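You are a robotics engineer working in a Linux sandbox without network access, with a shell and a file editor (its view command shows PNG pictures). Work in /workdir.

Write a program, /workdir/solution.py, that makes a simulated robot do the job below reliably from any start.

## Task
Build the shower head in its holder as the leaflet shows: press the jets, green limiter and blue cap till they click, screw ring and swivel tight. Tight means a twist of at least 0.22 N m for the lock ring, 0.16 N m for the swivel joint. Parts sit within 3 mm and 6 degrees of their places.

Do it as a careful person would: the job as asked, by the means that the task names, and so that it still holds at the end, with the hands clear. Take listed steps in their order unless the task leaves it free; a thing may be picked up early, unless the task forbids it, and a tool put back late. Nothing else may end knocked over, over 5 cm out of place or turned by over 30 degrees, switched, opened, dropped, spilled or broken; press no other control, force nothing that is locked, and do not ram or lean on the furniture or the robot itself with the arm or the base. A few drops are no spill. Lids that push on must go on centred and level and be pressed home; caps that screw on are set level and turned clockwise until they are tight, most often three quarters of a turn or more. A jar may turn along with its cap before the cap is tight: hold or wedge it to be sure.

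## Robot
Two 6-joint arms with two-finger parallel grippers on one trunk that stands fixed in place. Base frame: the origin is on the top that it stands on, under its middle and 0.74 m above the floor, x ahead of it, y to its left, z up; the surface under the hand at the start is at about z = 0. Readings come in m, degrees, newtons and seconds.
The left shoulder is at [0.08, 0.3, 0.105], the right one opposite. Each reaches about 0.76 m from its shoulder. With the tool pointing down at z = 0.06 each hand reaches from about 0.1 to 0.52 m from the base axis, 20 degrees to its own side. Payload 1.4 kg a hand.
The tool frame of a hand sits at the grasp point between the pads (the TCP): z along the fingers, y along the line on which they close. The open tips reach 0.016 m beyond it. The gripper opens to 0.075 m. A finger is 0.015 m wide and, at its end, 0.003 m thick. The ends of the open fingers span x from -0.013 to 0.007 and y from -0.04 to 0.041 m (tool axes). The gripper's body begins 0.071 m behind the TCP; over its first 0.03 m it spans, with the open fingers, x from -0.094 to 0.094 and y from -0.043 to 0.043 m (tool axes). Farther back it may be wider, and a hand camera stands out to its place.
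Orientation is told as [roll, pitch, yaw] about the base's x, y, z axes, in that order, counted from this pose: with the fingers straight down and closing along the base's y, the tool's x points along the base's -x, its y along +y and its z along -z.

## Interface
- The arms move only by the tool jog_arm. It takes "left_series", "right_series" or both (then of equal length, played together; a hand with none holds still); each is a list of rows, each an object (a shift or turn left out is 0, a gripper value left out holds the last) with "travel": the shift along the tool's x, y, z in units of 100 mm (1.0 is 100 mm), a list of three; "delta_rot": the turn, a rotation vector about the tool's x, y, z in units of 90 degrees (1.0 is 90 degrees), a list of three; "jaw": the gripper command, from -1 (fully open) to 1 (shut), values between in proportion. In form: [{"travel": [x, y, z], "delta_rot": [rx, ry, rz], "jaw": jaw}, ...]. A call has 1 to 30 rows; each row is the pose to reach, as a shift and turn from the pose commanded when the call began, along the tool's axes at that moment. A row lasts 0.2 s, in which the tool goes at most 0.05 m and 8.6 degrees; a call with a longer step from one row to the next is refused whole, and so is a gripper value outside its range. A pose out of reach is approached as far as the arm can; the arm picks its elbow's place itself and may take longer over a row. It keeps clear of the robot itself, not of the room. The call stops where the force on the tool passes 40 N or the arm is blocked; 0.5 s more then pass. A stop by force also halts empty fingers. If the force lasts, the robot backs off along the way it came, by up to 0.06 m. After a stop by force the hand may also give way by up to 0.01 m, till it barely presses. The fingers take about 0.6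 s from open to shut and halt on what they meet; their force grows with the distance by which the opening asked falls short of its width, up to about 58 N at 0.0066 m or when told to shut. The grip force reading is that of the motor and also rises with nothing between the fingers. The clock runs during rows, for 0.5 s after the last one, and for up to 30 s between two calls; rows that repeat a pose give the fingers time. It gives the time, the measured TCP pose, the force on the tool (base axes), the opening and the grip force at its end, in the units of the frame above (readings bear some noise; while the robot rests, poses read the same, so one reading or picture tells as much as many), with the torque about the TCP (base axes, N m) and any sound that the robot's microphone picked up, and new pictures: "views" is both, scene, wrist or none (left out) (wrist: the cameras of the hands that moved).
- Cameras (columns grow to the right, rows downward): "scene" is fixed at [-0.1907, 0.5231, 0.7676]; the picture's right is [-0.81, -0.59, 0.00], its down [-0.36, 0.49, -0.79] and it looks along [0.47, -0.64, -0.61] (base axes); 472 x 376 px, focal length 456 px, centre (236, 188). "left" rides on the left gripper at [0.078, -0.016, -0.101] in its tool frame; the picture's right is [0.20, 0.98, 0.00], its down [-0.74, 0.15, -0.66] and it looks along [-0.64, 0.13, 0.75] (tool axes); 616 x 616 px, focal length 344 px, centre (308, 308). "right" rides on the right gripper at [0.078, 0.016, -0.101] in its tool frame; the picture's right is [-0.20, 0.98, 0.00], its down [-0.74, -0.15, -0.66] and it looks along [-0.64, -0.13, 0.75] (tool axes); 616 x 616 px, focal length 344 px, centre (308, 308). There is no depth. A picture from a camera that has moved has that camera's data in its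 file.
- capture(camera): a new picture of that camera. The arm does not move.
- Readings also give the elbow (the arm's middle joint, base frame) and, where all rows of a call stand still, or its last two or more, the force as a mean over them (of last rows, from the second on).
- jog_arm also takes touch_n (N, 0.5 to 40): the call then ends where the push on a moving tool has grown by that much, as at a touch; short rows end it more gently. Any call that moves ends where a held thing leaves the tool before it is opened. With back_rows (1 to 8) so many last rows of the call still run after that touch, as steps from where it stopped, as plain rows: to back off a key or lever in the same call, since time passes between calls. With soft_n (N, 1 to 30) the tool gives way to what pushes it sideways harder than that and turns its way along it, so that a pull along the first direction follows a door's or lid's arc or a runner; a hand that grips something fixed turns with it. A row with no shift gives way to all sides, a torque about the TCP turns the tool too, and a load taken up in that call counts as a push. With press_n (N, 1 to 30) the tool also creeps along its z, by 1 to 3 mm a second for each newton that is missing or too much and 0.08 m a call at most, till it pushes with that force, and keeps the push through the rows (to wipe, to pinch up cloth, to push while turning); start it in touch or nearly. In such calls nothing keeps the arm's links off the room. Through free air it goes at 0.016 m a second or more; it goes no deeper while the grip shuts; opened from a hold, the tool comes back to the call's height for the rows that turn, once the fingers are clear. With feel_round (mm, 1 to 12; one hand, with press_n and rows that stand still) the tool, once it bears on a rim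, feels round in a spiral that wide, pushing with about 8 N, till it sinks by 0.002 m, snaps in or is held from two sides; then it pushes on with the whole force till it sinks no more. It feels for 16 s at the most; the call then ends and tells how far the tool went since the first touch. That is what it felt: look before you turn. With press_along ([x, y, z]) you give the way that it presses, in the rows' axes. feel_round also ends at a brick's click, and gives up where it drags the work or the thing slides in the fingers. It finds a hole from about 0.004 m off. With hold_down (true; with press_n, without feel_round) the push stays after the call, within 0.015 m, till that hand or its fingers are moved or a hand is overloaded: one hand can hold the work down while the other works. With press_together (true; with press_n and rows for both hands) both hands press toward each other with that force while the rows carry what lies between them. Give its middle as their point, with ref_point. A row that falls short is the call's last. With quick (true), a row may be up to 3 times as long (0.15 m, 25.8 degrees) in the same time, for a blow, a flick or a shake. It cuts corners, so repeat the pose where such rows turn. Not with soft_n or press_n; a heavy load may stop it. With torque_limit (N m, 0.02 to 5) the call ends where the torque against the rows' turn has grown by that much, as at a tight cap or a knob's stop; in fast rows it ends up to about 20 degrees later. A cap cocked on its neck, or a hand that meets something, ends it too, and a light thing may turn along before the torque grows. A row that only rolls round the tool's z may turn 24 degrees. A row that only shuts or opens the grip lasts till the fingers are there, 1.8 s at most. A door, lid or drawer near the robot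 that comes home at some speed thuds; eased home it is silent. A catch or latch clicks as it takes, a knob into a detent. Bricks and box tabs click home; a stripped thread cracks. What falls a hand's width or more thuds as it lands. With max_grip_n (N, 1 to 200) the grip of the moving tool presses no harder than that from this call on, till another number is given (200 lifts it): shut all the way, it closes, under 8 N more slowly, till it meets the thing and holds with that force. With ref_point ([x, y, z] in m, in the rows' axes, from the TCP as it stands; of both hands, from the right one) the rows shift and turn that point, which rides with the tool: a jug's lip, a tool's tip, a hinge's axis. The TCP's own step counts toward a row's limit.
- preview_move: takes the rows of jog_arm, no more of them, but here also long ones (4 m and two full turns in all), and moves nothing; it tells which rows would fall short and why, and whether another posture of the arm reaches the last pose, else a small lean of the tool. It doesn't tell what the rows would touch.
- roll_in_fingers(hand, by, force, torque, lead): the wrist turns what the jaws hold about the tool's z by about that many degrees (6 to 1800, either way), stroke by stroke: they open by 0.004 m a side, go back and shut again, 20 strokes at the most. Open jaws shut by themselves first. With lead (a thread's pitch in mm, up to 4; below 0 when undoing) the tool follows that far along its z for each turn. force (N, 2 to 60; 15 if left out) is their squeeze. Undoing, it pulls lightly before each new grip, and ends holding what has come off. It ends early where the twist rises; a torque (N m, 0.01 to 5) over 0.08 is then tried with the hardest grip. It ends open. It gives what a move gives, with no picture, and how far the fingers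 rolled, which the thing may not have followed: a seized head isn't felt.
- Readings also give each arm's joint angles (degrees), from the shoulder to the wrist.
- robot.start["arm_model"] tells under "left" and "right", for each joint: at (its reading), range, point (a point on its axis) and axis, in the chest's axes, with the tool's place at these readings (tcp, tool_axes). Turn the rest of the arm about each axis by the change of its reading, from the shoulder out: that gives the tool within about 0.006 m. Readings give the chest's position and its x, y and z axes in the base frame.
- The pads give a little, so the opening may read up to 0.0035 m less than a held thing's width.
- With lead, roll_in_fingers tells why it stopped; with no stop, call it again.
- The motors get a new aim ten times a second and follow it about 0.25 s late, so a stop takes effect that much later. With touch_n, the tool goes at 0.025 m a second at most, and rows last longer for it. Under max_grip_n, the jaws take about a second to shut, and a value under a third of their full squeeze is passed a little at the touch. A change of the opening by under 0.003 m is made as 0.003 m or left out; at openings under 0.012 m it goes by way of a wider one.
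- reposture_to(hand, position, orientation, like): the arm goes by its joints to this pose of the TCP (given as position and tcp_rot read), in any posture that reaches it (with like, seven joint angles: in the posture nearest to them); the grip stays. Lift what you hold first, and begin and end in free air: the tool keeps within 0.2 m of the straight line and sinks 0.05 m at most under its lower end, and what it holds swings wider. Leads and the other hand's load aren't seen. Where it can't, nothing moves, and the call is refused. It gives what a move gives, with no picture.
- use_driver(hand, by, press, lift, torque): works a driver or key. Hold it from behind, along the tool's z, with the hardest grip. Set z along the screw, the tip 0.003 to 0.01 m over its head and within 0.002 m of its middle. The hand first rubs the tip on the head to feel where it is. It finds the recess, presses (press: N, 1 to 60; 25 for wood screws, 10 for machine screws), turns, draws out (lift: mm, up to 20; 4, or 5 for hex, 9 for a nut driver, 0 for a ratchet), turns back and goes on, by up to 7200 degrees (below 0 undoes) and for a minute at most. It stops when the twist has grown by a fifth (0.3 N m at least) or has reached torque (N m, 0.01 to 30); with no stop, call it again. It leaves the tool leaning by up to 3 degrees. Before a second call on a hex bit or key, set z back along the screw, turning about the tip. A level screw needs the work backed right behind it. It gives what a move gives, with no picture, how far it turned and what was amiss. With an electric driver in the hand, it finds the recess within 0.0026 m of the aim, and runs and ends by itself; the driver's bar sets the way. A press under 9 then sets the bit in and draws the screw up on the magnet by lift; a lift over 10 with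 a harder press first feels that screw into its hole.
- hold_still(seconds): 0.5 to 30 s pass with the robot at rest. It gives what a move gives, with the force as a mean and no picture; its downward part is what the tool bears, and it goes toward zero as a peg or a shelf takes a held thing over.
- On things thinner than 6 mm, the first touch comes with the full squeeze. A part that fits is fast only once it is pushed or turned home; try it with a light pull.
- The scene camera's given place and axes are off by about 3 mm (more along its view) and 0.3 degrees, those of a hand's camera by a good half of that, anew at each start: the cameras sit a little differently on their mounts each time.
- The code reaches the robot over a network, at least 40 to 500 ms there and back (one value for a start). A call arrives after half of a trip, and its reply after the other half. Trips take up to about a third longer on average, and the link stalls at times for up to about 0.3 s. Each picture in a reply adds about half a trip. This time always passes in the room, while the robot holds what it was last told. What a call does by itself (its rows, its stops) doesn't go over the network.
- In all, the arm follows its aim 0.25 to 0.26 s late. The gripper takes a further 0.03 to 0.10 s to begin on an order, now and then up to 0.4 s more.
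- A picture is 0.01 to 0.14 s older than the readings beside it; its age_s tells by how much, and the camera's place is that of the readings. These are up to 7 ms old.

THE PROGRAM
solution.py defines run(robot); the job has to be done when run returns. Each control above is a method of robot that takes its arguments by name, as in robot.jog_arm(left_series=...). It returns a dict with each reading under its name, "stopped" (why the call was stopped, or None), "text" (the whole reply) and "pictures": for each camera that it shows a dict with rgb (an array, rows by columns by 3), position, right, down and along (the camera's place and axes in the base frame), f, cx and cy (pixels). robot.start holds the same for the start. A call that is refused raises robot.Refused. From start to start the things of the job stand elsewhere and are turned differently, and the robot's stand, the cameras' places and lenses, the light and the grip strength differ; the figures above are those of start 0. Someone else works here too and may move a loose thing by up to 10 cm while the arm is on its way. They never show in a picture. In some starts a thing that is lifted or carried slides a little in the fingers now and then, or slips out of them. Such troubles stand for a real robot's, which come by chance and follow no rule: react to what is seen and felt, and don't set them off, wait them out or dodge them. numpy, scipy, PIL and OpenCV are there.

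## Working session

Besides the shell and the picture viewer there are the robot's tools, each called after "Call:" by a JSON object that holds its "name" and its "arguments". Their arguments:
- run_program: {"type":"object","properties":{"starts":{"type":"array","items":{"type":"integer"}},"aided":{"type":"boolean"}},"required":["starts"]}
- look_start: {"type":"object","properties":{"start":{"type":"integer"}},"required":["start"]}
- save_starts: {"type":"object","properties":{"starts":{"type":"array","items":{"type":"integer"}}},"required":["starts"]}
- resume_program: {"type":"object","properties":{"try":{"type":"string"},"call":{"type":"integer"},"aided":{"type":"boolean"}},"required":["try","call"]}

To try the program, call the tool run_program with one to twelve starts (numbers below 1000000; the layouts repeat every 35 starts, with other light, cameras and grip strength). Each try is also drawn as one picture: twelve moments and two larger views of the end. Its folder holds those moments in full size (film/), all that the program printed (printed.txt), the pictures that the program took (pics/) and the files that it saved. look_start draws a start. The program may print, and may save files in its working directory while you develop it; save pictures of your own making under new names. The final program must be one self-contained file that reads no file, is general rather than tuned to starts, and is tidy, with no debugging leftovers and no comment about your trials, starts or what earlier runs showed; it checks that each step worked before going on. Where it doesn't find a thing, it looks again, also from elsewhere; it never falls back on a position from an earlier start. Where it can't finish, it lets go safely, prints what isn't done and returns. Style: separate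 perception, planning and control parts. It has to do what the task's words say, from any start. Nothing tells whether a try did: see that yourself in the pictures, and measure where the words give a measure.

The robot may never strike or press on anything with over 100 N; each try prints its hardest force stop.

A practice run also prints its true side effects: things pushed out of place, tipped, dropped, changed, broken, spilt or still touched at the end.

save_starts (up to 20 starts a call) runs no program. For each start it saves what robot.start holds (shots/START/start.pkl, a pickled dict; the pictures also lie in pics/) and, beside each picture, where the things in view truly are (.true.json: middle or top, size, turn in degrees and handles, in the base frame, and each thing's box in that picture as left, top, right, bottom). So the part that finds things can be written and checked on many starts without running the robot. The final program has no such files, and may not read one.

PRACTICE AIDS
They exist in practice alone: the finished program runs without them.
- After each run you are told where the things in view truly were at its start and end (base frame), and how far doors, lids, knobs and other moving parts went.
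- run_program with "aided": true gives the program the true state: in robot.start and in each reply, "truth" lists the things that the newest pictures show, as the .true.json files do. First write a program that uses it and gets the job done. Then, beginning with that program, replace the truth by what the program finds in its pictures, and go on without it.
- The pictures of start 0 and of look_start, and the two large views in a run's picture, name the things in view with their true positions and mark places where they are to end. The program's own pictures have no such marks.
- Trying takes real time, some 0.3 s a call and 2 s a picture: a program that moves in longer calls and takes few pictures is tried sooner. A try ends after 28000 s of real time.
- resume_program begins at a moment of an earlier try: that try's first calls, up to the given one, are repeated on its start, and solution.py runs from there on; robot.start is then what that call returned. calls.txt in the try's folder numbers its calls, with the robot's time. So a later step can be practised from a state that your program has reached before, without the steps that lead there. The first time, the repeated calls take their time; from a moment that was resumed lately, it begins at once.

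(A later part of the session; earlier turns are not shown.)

```bash
cd /workdir; cat src/a_geometry.py src/b_models.py
```

```text
"""Builds the shower head in its holder, in the order that the leaflet shows.

The file has four parts: geometry and models, perception, planning, control.
Lengths are in metres, joint angles in degrees, poses are 4 x 4 matrices.
"""
import itertools
import math
import re
from collections import namedtuple

import cv2
import numpy as np
from scipy.spatial import ConvexHull

MM = 1e-3
X, Y, UP = np.eye(3)


class Trouble(Exception):
    """A step did not work out."""


class Missing(Trouble):
    """A part is no longer where it was."""

    def __init__(self, thing, how):
        super().__init__(f"the {thing.kind.name} {how}")
        self.thing = thing


# =============================================================================
# Geometry
# =============================================================================

def length(vector):
    return float(np.linalg.norm(vector))


def unit(vector):
    return np.asarray(vector, float) / max(length(vector), 1e-12)


def angle_between(one, other):
    return math.degrees(math.acos(np.clip(unit(one) @ unit(other), -1, 1)))


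def bearing(vector):
    return math.degrees(math.atan2(vector[1], vector[0]))


def wrapped(degrees, period=360.0):
    return (degrees + period / 2) % period - period / 2


def frame(turn=np.eye(3), place=(0, 0, 0)):
    pose = np.eye(4)
    pose[:3, :3], pose[:3, 3] = turn, place
    return pose


def shift(vector):
    return frame(place=vector)


def about(axis, degrees, through=(0, 0, 0)):
    """The turn about a line."""
    turn = cv2.Rodrigues(unit(axis) * math.radians(degrees))[0]
    return frame(turn, through - turn @ through)


def stance(place, yaw):
    return shift(place) @ about(UP, yaw)


def inverse(pose):
    return frame(pose[:3, :3].T, -pose[:3, :3].T @ pose[:3, 3])


def carry(pose, points):
    return np.asarray(points) @ pose[:3, :3].T + pose[:3, 3]


def twist(six):
    """The pose given by a shift and a rotation vector."""
    return frame(cv2.Rodrigues(np.array(six[3:], float))[0], six[:3])


def untwist(pose):
    return np.r_[pose[:3, 3], cv2.Rodrigues(pose[:3, :3])[0].ravel()]


def turning(one, other, through=(0, 0, 0)):
    """The shortest turn that takes one direction into the other."""
    axis = np.cross(one, other)
    return about(axis if length(axis) > 1e-9 else X, angle_between(one, other), through)


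def between(one, other, share):
    return one @ twist(untwist(inverse(one) @ other) * share)


POINTING_DOWN = frame(np.diag([-1.0, 1.0, -1.0]))


def hand_turn(yaw, lean):
    """Fingers down, then leant forward about the line on which they close."""
    return about(UP, yaw) @ about(Y, -lean) @ POINTING_DOWN


def pose_from_reading(position, angles):
    roll, pitch, yaw = angles
    return shift(position) @ about(UP, yaw) @ about(Y, pitch) @ about(X, roll) @ POINTING_DOWN


def reading_from_pose(pose):
    turn = (pose @ POINTING_DOWN)[:3, :3]
    angles = math.atan2(turn[2, 1], turn[2, 2]), -math.asin(np.clip(turn[2, 0], -1, 1)), bearing(turn[:, 0])
    return pose[:3, 3].tolist(), [math.degrees(angles[0]), math.degrees(angles[1]), angles[2]]


class Linkage:
    """The ideal six-joint arm that the robot's readings stand for."""

    LOW = np.array([-148.0, -88, 2, -88, 2, -118])
    HIGH = np.array([173.0, 118, 175, 88, 178, 118])
    SHOULDER, UPPER, FORE, CRANK, WRIST, HAND, ASIDE = 0.02, 0.264, 0.2523, 13.76, 0.0764, 0.1639, 0.044

    def __init__(self, side):
        self.side, self.sign = side, 1 if side == "right" else -1
        self.root = np.array([0.06, -0.3 * self.sign, 0.105])

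    def chain(self, joints):
        """A point on each joint's axis, the axes, and the tool's pose."""
        swing, upper, fore, wrist, tilt, roll = np.radians(joints)
        out = np.array([math.cos(swing), self.sign * math.sin(swing), 0])
        across = np.array([-out[1], out[0], 0])

        def along(angle):
            return out * math.sin(angle) + UP * math.cos(angle)

        pitch = upper + fore + wrist
        shoulder = self.root + self.SHOULDER * out
        elbow = shoulder + self.UPPER * along(upper)
        knuckle = elbow + self.FORE * along(upper + fore - math.radians(self.CRANK))
        centre = knuckle + self.WRIST * along(pitch)
        hinge = along(pitch + math.pi / 2)
        tilt, roll = self.sign * (tilt - math.pi / 2), self.sign * roll
        z = along(pitch) * math.cos(tilt) - across * math.sin(tilt)
        side = across * math.cos(tilt) + along(pitch) * math.sin(tilt)
        x = hinge * math.cos(roll) + side * math.sin(roll)
        y = side * math.cos(roll) - hinge * math.sin(roll)
        points = np.array([self.root, shoulder, elbow, knuckle, centre, centre])
        axes = np.array([self.sign * UP, across, across, across, self.sign * hinge, self.sign * z])
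        return points, axes, frame(np.array([x, y, z]).T, centre + self.HAND * z + self.ASIDE * x)

    def pose(self, joints):
        return self.chain(joints)[2]

    def jacobian(self, joints, point):
        """How a point of the hand shifts and turns for a radian of each joint."""
        points, axes, _ = self.chain(joints)
        return np.hstack([np.cross(axes, point - points), axes]).T

    def solve(self, pose):
        """The joints for a tool pose, or None if it is too far."""
        x, y, z = pose[:3, :3].T
        centre = pose[:3, 3] - self.HAND * z - self.ASIDE * x - self.root
        swing = math.atan2(centre[1], centre[0])
        out = np.array([math.cos(swing), math.sin(swing), 0])
        tilt = math.asin(min(1, max(-1, z[0] * out[1] - z[1] * out[0])))
        pitch = math.atan2(z @ out, z[2]) % math.tau
        hinge = out * math.cos(pitch) - UP * math.sin(pitch)
        roll = math.atan2(-(y @ hinge), x @ hinge)
        far = centre @ out - self.SHOULDER - self.WRIST * math.sin(pitch)
        high = centre[2] - self.WRIST * math.cos(pitch)
        cosine = (far ** 2 + high ** 2 - self.UPPER ** 2 - self.FORE ** 2) / (2 * self.UPPER * self.FORE)
        if abs(cosine) > 1:
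            return None
        bend = math.acos(cosine)
        upper = math.atan2(far, high) - math.atan2(self.FORE * math.sin(bend), self.UPPER + self.FORE * cosine)
        fore = bend + math.radians(self.CRANK)
        return np.degrees([self.sign * swing, upper, fore, pitch - upper - fore,
                           math.pi / 2 + self.sign * tilt, self.sign * roll])

    def room(self, joints):
        """Degrees to the nearest joint limit or to the stretched elbow."""
        if joints is None:
            return -math.inf
        return min((joints - self.LOW).min(), (self.HIGH - joints).min(), (joints[2] - self.CRANK) / 4)
# =============================================================================
# Models: the shapes of the holder, the parts and the fingers (given in mm)
# =============================================================================

# Points on edges, each with the edge's direction and the way out of the surface.
# contrast: +1 if the outside is brighter, -1 if darker, 0 if it can be either.
# rim: the point counts only where it lies on the body's outline.
Edges = namedtuple("Edges", "points tangents outwards contrast rim")


def edges_at(points, tangents, outwards, contrast, rim):
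    count = len(points)
    return Edges(points * MM, np.broadcast_to(tangents, (count, 3)), np.broadcast_to(outwards, (count, 3)),
                 np.full(count, contrast), np.full(count, rim))


def joined(edge_sets):
    return Edges(*map(np.concatenate, zip(*edge_sets)))


def spokes(angles):
    return np.c_[np.cos(angles), np.sin(angles), np.zeros(len(angles))]


def circle(radius, height, centre=(0, 0), contrast=0, rim=False):
    count = 8 * round(1 + radius / 4)
    out = spokes((np.arange(count) + 0.5) * math.tau / count)
    return edges_at(out * radius + (*centre, height), np.cross(UP, out), out, contrast, rim)


def line(start, end, outward, contrast=0, rim=False, count=24):
    start, way = np.array(start, float), np.subtract(end, start)
    shares = np.linspace(0.07, 0.93, count)[:, None]
    return edges_at(start + shares * way, unit(way), np.array(outward, float), contrast, rim)


def corners(half_x, half_y, height):
    return np.array([(half_x, half_y, height), (-half_x, half_y, height),
                     (-half_x, -half_y, height), (half_x, -half_y, height)], float)


def rectangle(half_x, half_y, height, contrast=0, rim=False):
    ends = corners(half_x, half_y, height)
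    return joined(line(a, b, np.cross(unit(b - a), UP), contrast, rim) for a, b in zip(ends, np.roll(ends, -1, 0)))


def convex(*points):
    """The half-spaces (normals, limits) of the convex solid around some sets of points."""
    planes = np.unique(ConvexHull(np.vstack(points)).equations.round(7), axis=0)
    return planes[:, :3], -planes[:, 3] * MM


def cone(low, high, sides=24):
    """The solid between two polygons, each given as (distance to its sides, height)."""
    out = spokes((np.arange(sides) + 0.5) * math.tau / sides) / math.cos(math.pi / sides)
    return convex(out * low[0] + UP * low[1], out * high[0] + UP * high[1])


def block(half_x, half_y, bottom, top, centre=(0, 0)):
    return convex(corners(half_x, half_y, bottom) + (*centre, 0), corners(half_x, half_y, top) + (*centre, 0))


def blocked(solids, eye, points, margin=0.0):
    """Whether one of the solids lies on the way from the eye to each point."""
    hidden = np.zeros(len(points), bool)
    for normals, limits in solids:
        slack, rate = limits + margin - points @ normals.T, (eye - points) @ normals.T
        share = slack / np.where(np.abs(rate) < 1e-12, 1e-12, rate)
        hidden |= np.where(rate < 0, share, 0).max(1).clip(0) < np.where(rate >= 0, share, 1).min(1).clip(max=1)
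    return hidden


class Body:
    """A shape as a camera sees it: fixed edges, a turned profile, and solids that hide things."""

    def __init__(self, edges=(), solids=(), profile=()):
        self.profile = np.array(profile, float).reshape(-1, 2)
        self.flanks = [(a, b) for a, b in zip(self.profile, self.profile[1:]) if b[1] > a[1]]
        self.edges = joined([*edges, *(circle(r, z, rim=True) for r, z in self.profile)])
        self.solids = [*solids, *(cone(a * (0.99, 1), b * (0.99, 1)) for a, b in self.flanks)]

    def outline(self, eye):
        """The edges with the limbs of the round flanks, seen from a point in the body's frame."""
        found = [self.edges]
        for low, high in self.flanks:
            slope = (high[0] - low[0]) / (high[1] - low[1])
            cosine = (low[0] + slope * (eye[2] / MM - low[1])) / max(length(eye[:2]) / MM, 1e-6)
            count = round((high[1] - low[1]) / 1.6)
            if abs(cosine) < 0.98 and count > 1:
                for out in spokes(math.atan2(eye[1], eye[0]) + math.acos(cosine) * np.array([1, -1])):
                    found.append(line(out * low[0] + UP * low[1], out * high[0] + UP * high[1], out, 0, True, count))
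        return joined(found)


BASE_EDGES = [rectangle(73.7, 89.7, 10.5, 1, rim=True), *(circle(4, 13.4, at[:2], -1) for at in corners(55, 82, 0))]
PLATE_EDGES = [rectangle(60, 60, 20, -1), circle(13.85, 20), *(circle(9.76, 20, at[:2], 1) for at in corners(34, 34, 0))]
STEM_EDGES = [circle(6.3, 94), circle(9.15, 94)]
STEM_PROFILE = [(13.7, 20), (13.7, 33.6), (9.9, 33.6), (9.9, 93)]
HOLDER_SOLIDS = [block(73.7, 89.7, 0, 10.5), block(60, 60, 10.5, 20), block(72, 40, 10.5, 17), block(40, 72, 10.5, 17)]

HOLDER = Body(BASE_EDGES + PLATE_EDGES + STEM_EDGES, HOLDER_SOLIDS, STEM_PROFILE)
PLATE = Body(PLATE_EDGES + STEM_EDGES, HOLDER_SOLIDS, STEM_PROFILE)
STEM = Body(STEM_EDGES, HOLDER_SOLIDS, STEM_PROFILE)
HOLDER_HULL = [*HOLDER_SOLIDS, cone((13.7, 20), (13.7, 33.6), 8), cone((10, 33.6), (10, 94), 12)]

# The holder is bolted to the bench, and its x points to the leaflet and the wall behind that.
BENCH_LOW, BENCH_HIGH = np.array([-0.44, -0.67]), np.array([0.38, 0.66])
WALLS = [block(100, 1500, 0, 1500, (500, 0)), block(1500, 100, 0, 1500, (0, -780))]


def leaflet_body():
    """The sheet on its wedge; it faces along -x."""
    low, high, half = np.array([-96, 0, 5]), np.array([52, 0, 261]), 210 * Y
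    slant = unit(high - low)
    edges = [line(low - half, low + half, -slant, -1, count=40), line(high - half, high + half, slant, -1, count=40),
             line(low - half, high - half, -Y, -1), line(low + half, high + half, Y, -1)]
    sheet = [low - half, low + half, high - half, high + half]
    return Body(edges, [convex(sheet, corners(96, 209.5, 0), corners(1, 209.5, 259) + 56 * X)])


LEAFLET = leaflet_body()


def finger_point(side, width, finger, x, out, z):
    """A point of a finger (+1 or -1), counted outward from its inner face, in the tool's frame."""
    return np.array([x, finger * (1 if side == "right" else -1) * (width / MM / 2 + out), z])


FINGER_LINES = {
    1: [((6.2, 2.6, 16.7), (6.05, 7.4, -9.5), 1), ((6.05, 7.7, -11.3), (5.6, 24.9, -51.4), 1),
        ((-7.4, -0.35, 11.9), (-44, 2.1, -27.4), -1), ((-6, 0.1, 14.2), (5.1, 0.1, 14.7), -1)],
    -1: [((5.6, 2.7, 16.45), (5.8, 6.9, -8.3), 1), ((5.9, 6.4, -8.9), (6.3, 21.9, -47.2), 1),
         ((-7.2, -0.45, 14.3), (-44, 1.5, -27.7), -1), ((-6, 0.05, 16), (5.1, 0.1, 16.2), -1)]}
FINGER_PIECES = [
    [(6, 0, 16.3), (-6, 0, 16.3), (6, 2.8, 16.3), (6, 7.4, -10), (6, 0, -10), (-29, 0, -10)],
    [(6, 7.4, -10), (6, 0, -10), (-29, 0, -10), (6, 26, -52), (6, 26, -69), (6, 0, -69), (-84, 2, -69)]]


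def fingers_body(side, width):
    return Body([line(finger_point(side, width, finger, *start), finger_point(side, width, finger, *end),
                      finger_point(side, 0, finger, 0, out, 0), 1, count=8 + round(abs(end[2] - start[2]) / 3))
                 for finger, lines in FINGER_LINES.items() for start, end, out in lines])


def shell_body():
    eaves, neck = corners(60, 60, 15.5), corners(12.5, 12.5, 37)
    ridges = [line(low, high, unit(np.cross(low, UP))) for low, high in zip(eaves, neck)]
    return Body([circle(10.65, 47.8), circle(18.7, 47.8), rectangle(60, 60, 15.5), rectangle(60, 60, 0, rim=True), *ridges],
                [block(59.8, 59.8, 0, 15.5), cone((59.8, 15.5), (12.3, 37), 4)], [(18.9, 35), (18.9, 47.3)])


class Kind:
    """A sort of part. Its frame is at the middle of its foot. It is gripped on a round band of the
    given radius, with the fingertips no lower than the given height."""

    def __init__(self, name, colour, body, grip_radius, tip_height, hull=None, lying_tilt=None, chrome=False):
        self.name, self.colour, self.body, self.chrome = name, colour, body, chrome
        self.grip_width, self.tip_height = 2 * grip_radius * MM, tip_height * MM
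        self.cloud = body.edges.points[ConvexHull(body.edges.points).vertices]
        self.height, self.radius = self.cloud[:, 2].max(), np.hypot(*self.cloud[:, :2].T).max()
        self.middle = UP * self.height / 2
        self.hull = hull or [cone((self.radius / MM, 0), (self.radius / MM, self.height / MM), 12)]
        self.rests = [self.resting(tilt) for tilt in (0, lying_tilt) if tilt is not None]
        self.square = not len(body.profile) or self.radius > 1.2 * body.profile[:, 0].max() * MM

    def resting(self, tilt):
        """Its pose on the bench with its middle over the origin and its top tipped toward x."""
        tipped = about(Y, tilt) @ shift(-self.middle)
        return shift(-UP * carry(tipped, self.cloud)[:, 2].min()) @ tipped


JET = Kind("jet", "teal", Body(profile=[(8.9, 0), (9.5, 0.7), (9.5, 7), (13.1, 7), (13.5, 7.4), (13.5, 8.6), (13.1, 9),
                                        (11, 9), (11, 19), (10.2, 19.8)]), 11, 12)
SPREADER = Kind("spreader", "pale", Body([circle(10.7, 14, contrast=1), circle(16, 14), circle(16, 3.3)],
                                         profile=[(40, 0), (40, 2.8), (16, 3.3), (16, 14)]), 16, 5.5,
                hull=[cone((40, 0), (40, 3), 12), cone((16, 3), (16, 14), 12)])
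SHELL = Kind("shell", "pale", shell_body(), 19, 38,
             hull=[*shell_body().solids[:2], cone((19, 35), (19, 47.8), 12)], chrome=True)
RING = Kind("lock ring", "brass", Body([circle(10.7, 12)], profile=[(17.7, 0), (18.2, 0.7), (18.2, 11.3), (17.7, 12)]),
            18, 4.5)
LIMITER = Kind("limiter", "green", Body([circle(2.75, 16, contrast=1)],
                                        profile=[(5.4, 0), (6, 0.8), (6, 6.7), (8.7, 6.7), (8.7, 15), (7.7, 16)]), 8.7, 9.3)
SWIVEL = Kind("swivel", "pale", Body([circle(11, 0), circle(8.1, 54), circle(15.6, 0), circle(14.4, 54)],
                                     profile=[(16, 0.4), (16, 23.7), (14, 24), (13, 28), (12.4, 32.5), (9.5, 38), (9.5, 40),
                                              (14.9, 40.5), (14.9, 53.5)]), 15, 39.5, lying_tilt=92, chrome=True)
FILTER = Kind("filter", "orange", Body([circle(5.35, 21)], profile=[(7.1, 0), (7.7, 1), (7.7, 20), (6.9, 21)]), 7.7, 13)
CAP = Kind("cap", "blue", Body(profile=[(17.9, 0), (18, 17), (17.6, 17.7)]), 18, 6)
KINDS = [JET, SPREADER, SHELL, RING, LIMITER, SWIVEL, FILTER, CAP]


# The steps of the leaflet. Heights are those of the part's foot over the bench: at mouth it meets the rim
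# that it has to pass, it drops freely down to free, and it is fast at home. guide is what it is lined up with.
# fixing is "rest", "snap" or "screw"; twist is what a screwed part must bear, in N m.
Step = namedtuple("Step", "kind spot mouth free home fixing twist guide")


def leaflet_step(kind, mouth, free, home, fixing, twist=0.0, guide=(STEM, 0), spot=(0, 0, 0)):
    return Step(kind, np.array(spot) * MM, mouth * MM, free * MM, home * MM, fixing, twist,
                (guide[0], shift(UP * guide[1] * MM)))


STEPS = [*(leaflet_step(JET, 20, 14, 13, "snap", guide=(PLATE, 0), spot=spot) for spot in corners(34, 34, 0)),
         leaflet_step(SPREADER, 94, 33.6, 33.6, "rest"),
         leaflet_step(SHELL, 59, 20.3, 20.3, "rest"),
         leaflet_step(RING, 94, 73.5, 68, "screw", 0.22),
         leaflet_step(LIMITER, 94, 89, 88, "snap"),
         leaflet_step(SWIVEL, 104, 89, 84, "screw", 0.16),
         leaflet_step(FILTER, 138, 126.5, 126.5, "rest", guide=(SWIVEL.body, 84)),
         leaflet_step(CAP, 138, 134.3, 133.3, "snap", guide=(SWIVEL.body, 84))]
PITCH = 2 * MM
```

```bash
cd /workdir; cat src/c_vision.py src/d_calibration.py src/e_detect.py
```

```text
# =============================================================================
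# Perception: pictures, and fitting the models' edges to them
# =============================================================================

class Picture:
    """A picture with its camera; pose is the camera's pose in the world."""

    def __init__(self, data, camera):
        self.camera, self.masks = camera, None
        self.rgb = np.ascontiguousarray(data["rgb"]).astype(np.float32) / 255
        self.lab = cv2.cvtColor(self.rgb, cv2.COLOR_RGB2Lab)
        self.size = np.array(self.rgb.shape[1::-1])
        self.focal, self.centre = float(data["f"]), np.array([data["cx"], data["cy"]]) - 0.5
        left, _, right = np.linalg.svd(np.array([data["right"], data["down"], data["along"]]).T)
        self.told = frame(left @ right, data["position"])
        self.covered = np.zeros(self.rgb.shape[:2], bool)

    @property
    def pose(self):
        return self.told

    def doubt(self, thing):
        """The covariance with which a thing of known pose is foreseen in the picture."""
        return spread(5, 0.4)

    def pixels(self, points):
        """Where points of the camera's frame show."""
        return points[..., :2] / np.maximum(points[..., 2:], 1e-3) * self.focal + self.centre

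    def rays(self, pixels):
        flat = (np.asarray(pixels, float) - self.centre) / self.focal
        return np.concatenate([flat, np.ones(flat.shape[:-1] + (1,))], -1)

    def on_level(self, pixels, height=0.0):
        """Where the rays through these pixels meet a level plane of the world."""
        pose = self.pose
        rays = self.rays(pixels) @ pose[:3, :3].T
        return pose[:3, 3] + rays * (pose[2, 3] - height) / np.maximum(-rays[..., 2:], 0.05)

    def shows(self, points):
        """Whether points of the camera's frame are in the picture and clear of the gripper."""
        pixels = self.pixels(points)
        inside = (points[:, 2] > 0.02) & (pixels > 3).all(1) & (pixels < self.size - 4).all(1)
        columns, rows = np.rint(pixels[inside]).astype(int).T
        inside[inside] = ~self.covered[rows, columns]
        return inside


def sampled(image, pixels):
    pixels = pixels.astype(np.float32)
    return cv2.remap(image, pixels[..., 0], pixels[..., 1], cv2.INTER_LINEAR, borderMode=cv2.BORDER_REPLICATE)


def fill_hull(mask, pixels):
    """Sets the mask within the convex hull of the pixels."""
    hull = cv2.convexHull(np.rint(np.clip(pixels, -9999, 9999) * 8).astype(np.int32))
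    return cv2.fillConvexPoly(mask, hull, 1, shift=3)


class Trace:
    """The visible edge points of a body in a picture; pose takes the body to the camera's frame."""

    def __init__(self, picture, body, pose, screens=()):
        eye = inverse(pose)[:3, 3]
        edges = body.outline(eye)
        points = carry(pose, edges.points)
        pixels = picture.pixels(points)
        along = picture.pixels(carry(pose, edges.points + 1e-4 * edges.tangents)) - pixels
        out = picture.pixels(carry(pose, edges.points + 1e-4 * edges.outwards)) - pixels
        normals = along[:, ::-1] * (1, -1) / (np.linalg.norm(along, axis=1, keepdims=True) + 1e-12)
        normals *= np.where((normals * out).sum(1) < 0, -1, 1)[:, None]
        seen = picture.shows(points)
        seen[seen] = ~blocked(body.solids, eye, edges.points[seen], -0.15 * MM)
        rims = seen & edges.rim
        beside = pixels[rims] + normals[rims] * (0.25 * MM * picture.focal / points[rims, 2:])
        seen[rims] = ~blocked(body.solids, eye, carry(inverse(pose), picture.rays(beside) * (points[rims, 2:] + 0.2)))
        for screen, screen_pose in screens:
            back = inverse(screen_pose)
            seen[seen] = ~blocked(screen.solids, back[:3, 3], carry(back, points[seen]), 0.7 * MM)
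        self.picture, self.pose, self.count, self.index = picture, pose, int(seen.sum()), np.flatnonzero(seen)
        self.own, self.points, self.pixels = edges.points[seen], points[seen], pixels[seen]
        self.normals, self.contrast, self.rim = normals[seen], edges.contrast[seen], edges.rim[seen]

    def strength(self, reach):
        """How much the picture changes at each half-pixel step across each edge point."""
        steps = np.arange(-reach - 1, reach + 1.01, 0.5)
        across = self.pixels[:, None] + steps[:, None] * self.normals[:, None]
        along = self.normals[:, None, ::-1] * (1, -1)
        colours = sum(sampled(self.picture.lab, across + k * along) for k in (-1, 0, 1)) / 3
        change = (colours[:, 3:-1] - colours[:, 1:-3]) / 2 + (colours[:, 4:] - colours[:, :-4]) / 4
        signed = np.maximum(change[..., 0] * self.contrast[:, None], 0)
        return steps[2:-2], np.where(self.contrast[:, None], signed, np.linalg.norm(change * (1, 1.3, 1.3), axis=2))

    def offsets(self, reach):
        """How far out of each point the picture's edge lies, and how clear it is (0 to 1)."""
        steps, strength = self.strength(reach)
        inner = strength[:, 1:-1]
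        peaks = (inner >= strength[:, :-2]) & (inner > strength[:, 2:])
        scores = peaks * np.sqrt(inner) * np.exp(-(steps[1:-1] / reach) ** 2)
        best = scores.argmax(1) + 1
        before, top, after = (strength[np.arange(self.count), best + k] for k in (-1, 0, 1))
        fine = np.clip((before - after) / 2 / np.minimum(before - 2 * top + after, -1e-6), -0.5, 0.5)
        return steps[best] + fine / 2, (scores.max(1) > 0) * top ** 2 / (top ** 2 + 9)

    def jacobian(self):
        """How far each point moves across its edge when the body shifts and turns in its own frame."""
        depth = self.points[:, 2:]
        inward = -(self.normals * self.points[:, :2]).sum(1, keepdims=True) / depth
        slope = np.hstack([self.normals, inward]) * self.picture.focal / depth @ self.pose[:3, :3]
        return np.hstack([slope, np.cross(self.own, slope)])


# pose: body to camera; quality: the share of edge points that agree; information: from the picture alone.
Match = namedtuple("Match", "pose quality count information")


def spread(millimetres, degrees):
    """The covariance of a pose that may be off by so much along and about its three axes."""
    return np.diag(np.r_[np.broadcast_to(millimetres, 3) * MM, np.radians(np.broadcast_to(degrees, 3))] ** 2)


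def fit_edges(picture, body, guess, doubt, reaches=(4, 2.5, 2), screens=(), start=None):
    """Moves a guessed pose till the body's edges lie on those of the picture."""
    pose, prior = guess if start is None else start, np.linalg.inv(doubt)
    for reach in reaches:
        trace = Trace(picture, body, pose, screens)
        if trace.count < 8:
            return Match(pose, 0.0, trace.count, np.zeros((6, 6)))
        (offsets, clarity), slopes = trace.offsets(reach), trace.jacobian()
        pull, step = prior @ untwist(inverse(guess) @ pose), np.zeros(6)
        for scale in np.geomspace(reach * 0.7, max(reach * 0.15, 0.45), 7):
            weights = clarity / (1 + ((offsets - slopes @ step) / scale) ** 2) ** 2 / max(scale, 0.8) ** 2
            information = slopes.T @ (slopes * weights[:, None])
            step = np.linalg.solve(information + prior, slopes.T @ (weights * offsets) - pull)
        pose = pose @ twist(step)
    agree = np.abs(offsets - slopes @ step) < 0.9
    return Match(pose, float((clarity * agree).mean()), trace.count, information)


def slide_onto_edges(picture, body, guess, span, screens=()):
    """The guess, shifted across the picture by up to span pixels to where most edges agree."""
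    trace = Trace(picture, body, guess, screens)
    if trace.count < 8:
        return guess
    steps, strength = trace.strength(span * 1.42 + 2)
    strength = cv2.GaussianBlur(strength / (strength + 5), (0, 0), sigmaX=min(1 + span / 12, 3), sigmaY=0.01)
    ticks = np.linspace(-span, span, min(2 * round(span) + 1, 51))
    moves = np.stack(np.meshgrid(ticks, ticks), -1).reshape(-1, 2)
    cells = np.rint((moves @ trace.normals.T - steps[0]) * 2).astype(int)
    best = moves[strength[np.arange(trace.count), cells].sum(1).argmax()]
    middle = trace.pixels.mean(0)
    return turning(picture.rays(middle), picture.rays(middle + best)) @ guess


def locate(picture, body, pose, doubt, screens=()):
    """Finds a body that is expected at a pose in the world; screens are bodies that may hide it."""
    back = inverse(picture.pose)
    guess, screens = back @ pose, [(screen, back @ at) for screen, at in screens]
    span = min(45, 2.5 * math.sqrt(doubt.diagonal()[:3].max()) * picture.focal / length(guess[:3, 3]))
    if span < 3:
        return fit_edges(picture, body, guess, doubt, screens=screens)
    rolls, reaches = ((0, -3, 3), (10, 6, 4, 2.5, 2)) if doubt[5, 5] > 0.03 ** 2 and span > 15 else ((0,), (4, 2.5, 2))
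    starts = [slide_onto_edges(picture, body, about(guess[:3, 3], roll) @ guess, span, screens) for roll in rolls]
    return max((fit_edges(picture, body, guess, doubt, reaches, screens, start) for start in starts),
               key=lambda match: match.quality)


class Estimate:
    """A body's pose, refined from one picture to the next while the camera moves a little."""

    def __init__(self, body, pose, doubt):
        self.body, self.pose, self.doubt = body, pose, doubt

    def refine(self, picture, screens=(), least=0.3):
        """True if the picture showed the body."""
        self.doubt = self.doubt + spread(0.4, 0.15)
        match = locate(picture, self.body, self.pose, self.doubt, screens)
        if match.quality > least:
            self.pose = picture.pose @ match.pose
            self.doubt = np.linalg.inv(np.linalg.inv(self.doubt) + match.information)
        return match.quality > least
# =============================================================================
# Perception: where a hand and its camera truly are
# =============================================================================

def measure_mount(side, picture, width, told):
    """The camera's pose in the tool's frame, from where it shows the fingers."""
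    match = fit_edges(picture, fingers_body(side, width), inverse(told), spread(2, 0.17), (14, 10, 6, 4, 2.5, 2))
    return inverse(match.pose) if match.quality > 0.5 else told


class HandPicture(Picture):
    """A picture of a hand's camera, whose pose follows the arm's calibration."""

    PALM = np.array([(-94, -60, -67), (-94, 60, -67), (8, 60, -67), (8, -60, -67), (20, -60, -130), (20, 60, -130)])

    def __init__(self, data, calibration, joints, width):
        super().__init__(data, calibration.linkage.side)
        self.calibration, self.joints, self.width = calibration, joints, width
        fingers = [[finger_point(self.camera, width, finger, *point) for point in piece]
                   for finger in (1, -1) for piece in FINGER_PIECES]
        mask = np.zeros(self.covered.shape, np.uint8)
        for points in (*fingers, self.PALM):
            fill_hull(mask, self.pixels(carry(inverse(calibration.mount), np.array(points) * MM)))
        self.covered = cv2.dilate(mask, np.ones((5, 5), np.uint8)) > 0

    @property
    def pose(self):
        return self.calibration.camera(self.joints)

    def doubt(self, thing):
        return self.calibration.doubt(self.joints, thing)


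class Calibration:
    """Learns from views of the holder how an arm differs from its readings.

    The values are the joints' zero errors, their sag, and errors of the arm's stand and of its tool.
    """

    USUAL = np.radians(np.r_[np.zeros(6), 0.3, 0.0, 0.35, np.zeros(12)])
    SPREAD = np.r_[np.radians([1, 1.2, 1.2, 3.5, 3.5, 3.5, 0.25, 0.4, 0.3]),
                   0.02, 0.02, 0.007, np.radians([0.7, 1, 3]), 0.002, 0.002, 0.002, np.radians([0.25, 0.25, 0.25])]
    VIEW_ERROR = spread(0.4, 0.15)

    def __init__(self, linkage, mount):
        self.linkage, self.mount = linkage, mount
        self.views = []
        self.adopt(self.USUAL, np.diag(self.SPREAD ** 2))

    def adopt(self, values, covariance):
        self.values, self.covariance = values, covariance
        self.stand = shift(self.linkage.root) @ twist(values[9:15]) @ shift(-self.linkage.root)
        self.tool = twist(values[15:21])

    @staticmethod
    def loads(joints):
        """The weight that bears on each joint, in units of its own."""
        upper, fore, wrist = np.sin(np.radians(np.cumsum(joints[1:4]) - (0, Linkage.CRANK, 0)))
        loads = np.zeros((6, 3))
        loads[1:4] = np.diag([upper + 0.6 * fore + 0.15 * wrist, 0.6 * fore + 0.15 * wrist, wrist])
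        return loads

    def errors(self, joints):
        return np.degrees(self.values[:6] + self.loads(joints) @ self.values[6:9])

    def pose(self, joints):
        """The tool's true pose."""
        return self.stand @ self.linkage.pose(joints + self.errors(joints)) @ self.tool

    def camera(self, joints):
        return self.pose(joints) @ self.mount

    def solve(self, pose):
        """The joint readings at which the tool truly has this pose."""
        true = self.linkage.solve(inverse(self.stand) @ pose @ inverse(self.tool))
        return None if true is None else true - self.errors(true - np.degrees(self.values[:6]))

    def slopes(self, joints, thing):
        """How a thing seen from these joints seems to move, in its own frame, with each value."""
        points, axes, _ = self.linkage.chain(joints + self.errors(joints))
        tool = self.pose(joints)

        def turns(points, axes):
            return np.hstack([np.cross(axes, thing[:3, 3] - points) @ thing[:3, :3], axes @ thing[:3, :3]]).T

        def shifts(axes):
            return np.hstack([axes @ thing[:3, :3], np.zeros((3, 3))]).T

        of_joints = turns(carry(self.stand, points), axes @ self.stand[:3, :3].T)
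        return np.hstack([of_joints, of_joints @ self.loads(joints), shifts(np.eye(3)),
                          turns(self.linkage.root, np.eye(3)), shifts(tool[:3, :3].T),
                          turns(tool[:3, 3], tool[:3, :3].T)])

    def doubt(self, joints, thing):
        """The covariance with which a thing of known pose is foreseen in the picture."""
        slopes = self.slopes(joints, thing)
        return slopes @ self.covariance @ slopes.T + self.VIEW_ERROR

    def learn(self, joints, match, thing):
        weight = match.information @ np.linalg.inv(np.eye(6) + self.VIEW_ERROR @ match.information)
        self.views.append((joints, match.pose, thing, weight))
        for _ in range(3 if len(self.views) < 8 else 1):
            total = np.diag(self.SPREAD ** -2.0)
            pull = total @ (self.USUAL - self.values)
            for joints, seen, thing, weight in self.views:
                miss = untwist(inverse(thing) @ self.camera(joints) @ seen)
                slopes = self.slopes(joints, thing)
                trust = 1 if len(self.views) < 6 or seen is match.pose else 1 / math.sqrt(1 + miss @ weight @ miss / 20)
                total += trust * slopes.T @ weight @ slopes
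                pull -= trust * slopes.T @ weight @ miss
            self.adopt(self.values + np.linalg.solve(total, pull), np.linalg.inv(total))
# =============================================================================
# Perception: finding the holder, the leaflet and the parts
# =============================================================================

class Palette:
    """Tells colours apart by how they differ from the bench top's, as one camera sees it."""

    TINTS = {"teal": (-0.8, 0.13), "green": (-0.75, -0.5), "blue": (-0.58, 0.7), "orange": (0.55, -0.6),
             "brass": (0.2, -0.9)}
    PALE = np.array([-0.4, 0.92])

    def __init__(self, picture):
        tints, light = self.measure(picture)
        spots = picture.on_level(np.argwhere(np.ones_like(light))[:, ::-1]).reshape(*light.shape, 3)
        ahead = (np.abs(spots[..., :2] - (0.33, 0)) < (0.3, 0.45)).all(2) & ~picture.covered
        bright = tints[ahead & (light > np.percentile(light[ahead], 90) - 0.7)]
        warm = bright @ self.PALE < np.percentile(bright @ self.PALE, 35)
        self.bench = self.commonest(bright, np.median(bright[warm], axis=0))

    @staticmethod
    def measure(picture):
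        logs = np.log(cv2.GaussianBlur(picture.rgb, (0, 0), 0.9) + 0.02)
        return logs[..., ::2] - logs[..., 1:2], logs[..., 1]

    @staticmethod
    def commonest(tints, near):
        for _ in range(3):
            weights = np.exp(-((tints - near) ** 2).sum(1) / (2 * 0.03 ** 2))
            near = (weights @ tints + 30 * near) / (weights.sum() + 30)
        return near

    def masks(self, picture):
        """A mask for each colour, for pale or grey things, and for the bare bench."""
        tints, _ = self.measure(picture)
        tints -= self.commonest(tints[::5, ::5][~picture.covered[::5, ::5]], self.bench)
        along = tints @ np.array([unit(tint) for tint in self.TINTS.values()], np.float32).T
        vivid = along.max(2) > 0.32
        masks = {name: vivid & (along.argmax(2) == index) for index, name in enumerate(self.TINTS)}
        plain = cv2.dilate(vivid.astype(np.uint8), np.ones((5, 5), np.uint8)) == 0
        paleness = cv2.GaussianBlur(tints @ self.PALE, (0, 0), 0.8)
        return {**masks, "pale": plain & (paleness > 0.065), "bench": plain & (np.abs(paleness) < 0.065)}


def blobs(mask, least):
    """The pixels (column, row) of each patch of the mask, largest first."""
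    count, labels, stats, _ = cv2.connectedComponentsWithStats(mask.astype(np.uint8))
    return [np.argwhere(labels == label)[:, ::-1] for label in sorted(range(1, count), key=lambda at: -stats[at, 4])[:12]
            if stats[label, 4] >= least]


def find_holder(picture, masks):
    """The holder's pose, but for a half turn, or None. Its brass stem gives it away."""
    best, doubt = None, spread((12, 12, 0.1), (0.1, 0.1, 8))
    for blob in blobs(masks["brass"] & ~picture.covered, 40)[:6]:
        place = picture.on_level(blob.mean(0), 0.057) * (1, 1, 0)
        for yaw in range(0, 180, 15) if length(place) < 0.9 else ():
            guess = stance(place, yaw)
            match = locate(picture, HOLDER, guess, doubt + picture.doubt(guess))
            if match.count > 120 and match.quality > (best.quality if best else 0.6):
                best = match
    if best:
        seen = picture.pose @ best.pose
        return stance(seen[:3, 3] * (1, 1, 0), bearing(seen[:, 0]))


def find_leaflet(pictures, masks, holder):
    """The pose of the leaflet, which stands off one long side of the holder, or None."""
    edges = LEAFLET.edges
    inner, outer = edges.points - 6 * MM * edges.outwards, edges.points + 10 * MM * edges.outwards
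    places = np.array(list(itertools.product(np.arange(0.19, 0.34, 0.008), np.arange(-0.2, 0.2, 0.008), [0])))
    papers = []
    for picture, mask in zip(pictures, masks):
        light = picture.lab[..., 0] / np.median(picture.lab[..., 0][mask["bench"] & ~picture.covered])
        papers.append(cv2.blur(mask["pale"] * np.clip(light * 2 - 1, 0, 1.2).astype(np.float32), (3, 3)))
    tried = []
    for side, yaw in itertools.product((0, 180), range(-10, 11, 2)):
        facing, scores = holder @ about(UP, side), 0
        for picture, paper in zip(pictures, papers):
            points = carry(about(UP, yaw), np.vstack([inner, outer])) + places[:, None]
            points = carry(inverse(picture.pose) @ facing, points)
            shown = picture.shows(points.reshape(-1, 3)).reshape(len(places), 2, -1).all(1)
            values = sampled(paper, picture.pixels(points)).reshape(len(places), 2, -1)
            scores += (shown * (values[:, 0] - values[:, 1])).sum(1)
        tried.append((scores.max(), facing @ stance(places[scores.argmax()], yaw)))
    score, pose = max(tried, key=lambda entry: entry[0])
    return pose if score > 35 else None


class Thing:
    """A loose part; merit tells how well it has been seen."""

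    def __init__(self, kind, pose, merit=0.0):
        self.kind, self.pose, self.merit = kind, pose, merit

    @property
    def place(self):
        return carry(self.pose, self.kind.middle)

    @property
    def upright(self):
        return self.pose[2, 2] > 0.9


def silhouette(picture, kind, pose):
    """The pixels around a part's own colour. The lower faces of chrome parts mirror the bench."""
    points = carry(pose, kind.body.edges.points if kind.chrome else kind.cloud)
    if kind.chrome:
        points = points[points[:, 2] > points[:, 2].min() + 0.31 * np.ptp(points[:, 2])]
    return picture.pixels(carry(inverse(picture.pose), points))


class Patch:
    """A patch of one colour in a picture, to be explained by a part on the bench."""

    def __init__(self, picture, pixels, clear):
        self.picture, pad = picture, 10 + np.ptp(pixels, axis=0).max() // 2
        self.corner, end = np.maximum(pixels.min(0) - pad, 0), pixels.max(0) + pad
        self.clear = clear[self.corner[1]:end[1], self.corner[0]:end[0]]
        self.mask = self.drawn(pixels)
        self.area, self.middle = self.mask.sum(), self.centroid(self.mask)
        around = cv2.dilate(self.mask, np.ones((7, 7), np.uint8)) > self.mask
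        self.whole = self.clear[around].mean() ** 3

    def drawn(self, pixels):
        return fill_hull(np.zeros(self.clear.shape, np.uint8), pixels - self.corner) & self.clear

    def centroid(self, mask):
        moments = cv2.moments(mask, True)
        return self.corner + np.array([moments["m10"], moments["m01"]]) / max(moments["m00"], 1)

    def overlap(self, kind, pose):
        """How well the part's outline covers the patch (0 to 1); nothing if most of it is hidden."""
        outline = silhouette(self.picture, kind, pose)
        mask = self.drawn(outline)
        if mask.sum() < 0.45 * cv2.contourArea(cv2.convexHull(outline.astype(np.float32))):
            return 0.0
        return (mask & self.mask).sum() / max((mask | self.mask).sum(), 1)

    def laid_over(self, kind, rest, yaw):
        """The pose of a resting part whose outline is centred on the patch."""
        height = carry(rest, kind.middle)[2]
        target = self.picture.on_level(self.middle, height)
        pose = stance(target * (1, 1, 0), yaw) @ rest
        for _ in range(2):
            mask = self.drawn(silhouette(self.picture, kind, pose))
            if mask.any():
                pose = shift(target - self.picture.on_level(self.centroid(mask), height)) @ pose
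        return pose

    def guesses(self, kind, rest):
        """Poses that may explain the patch."""
        expected = self.drawn(silhouette(self.picture, kind, self.laid_over(kind, rest, 0))).sum()
        if not 0.3 * expected < self.area < 2.2 * expected:
            return []
        lying = abs(rest[2, 2]) < 0.9
        yaws = range(0, 180, 10) if lying else range(0, 90, 9) if kind.square else (0,)
        yaw = max(yaws, key=lambda yaw: self.overlap(kind, self.laid_over(kind, rest, yaw)))
        turns = (0, 180, -14, 166, 14, 194) if lying else (0, -9, 9) if kind.square else (0,)
        return [self.laid_over(kind, rest, yaw + turn) for turn in turns]

    def explain(self, kinds, screens):
        """The Thing that fits the patch best, or None."""
        best, highest = None, 0.0
        for kind, guess in [(kind, pose) for kind in kinds for rest in kind.rests for pose in self.guesses(kind, rest)]:
            if self.overlap(kind, guess) < 0.5:
                continue
            match = locate(self.picture, kind.body, guess, on_bench(guess, 2, 7) + self.picture.doubt(guess), screens)
            pose = self.picture.pose @ match.pose
            overlap = self.overlap(kind, pose)
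            score = overlap + 2 * match.quality
            if overlap > (0.6 if kind.chrome else 0.68) and match.quality > 0.3 and score > highest:
                best, highest = Thing(kind, pose, math.sqrt(self.area) * self.whole * overlap * match.quality), score
        return best


def on_bench(pose, millimetres, degrees):
    """The covariance of a pose that may have slid and turned on a level surface."""
    turn = np.kron(np.eye(2), pose[:3, :3])
    return turn.T @ spread((millimetres, millimetres, 0.2), (0.3, 0.3, degrees)) @ turn
```

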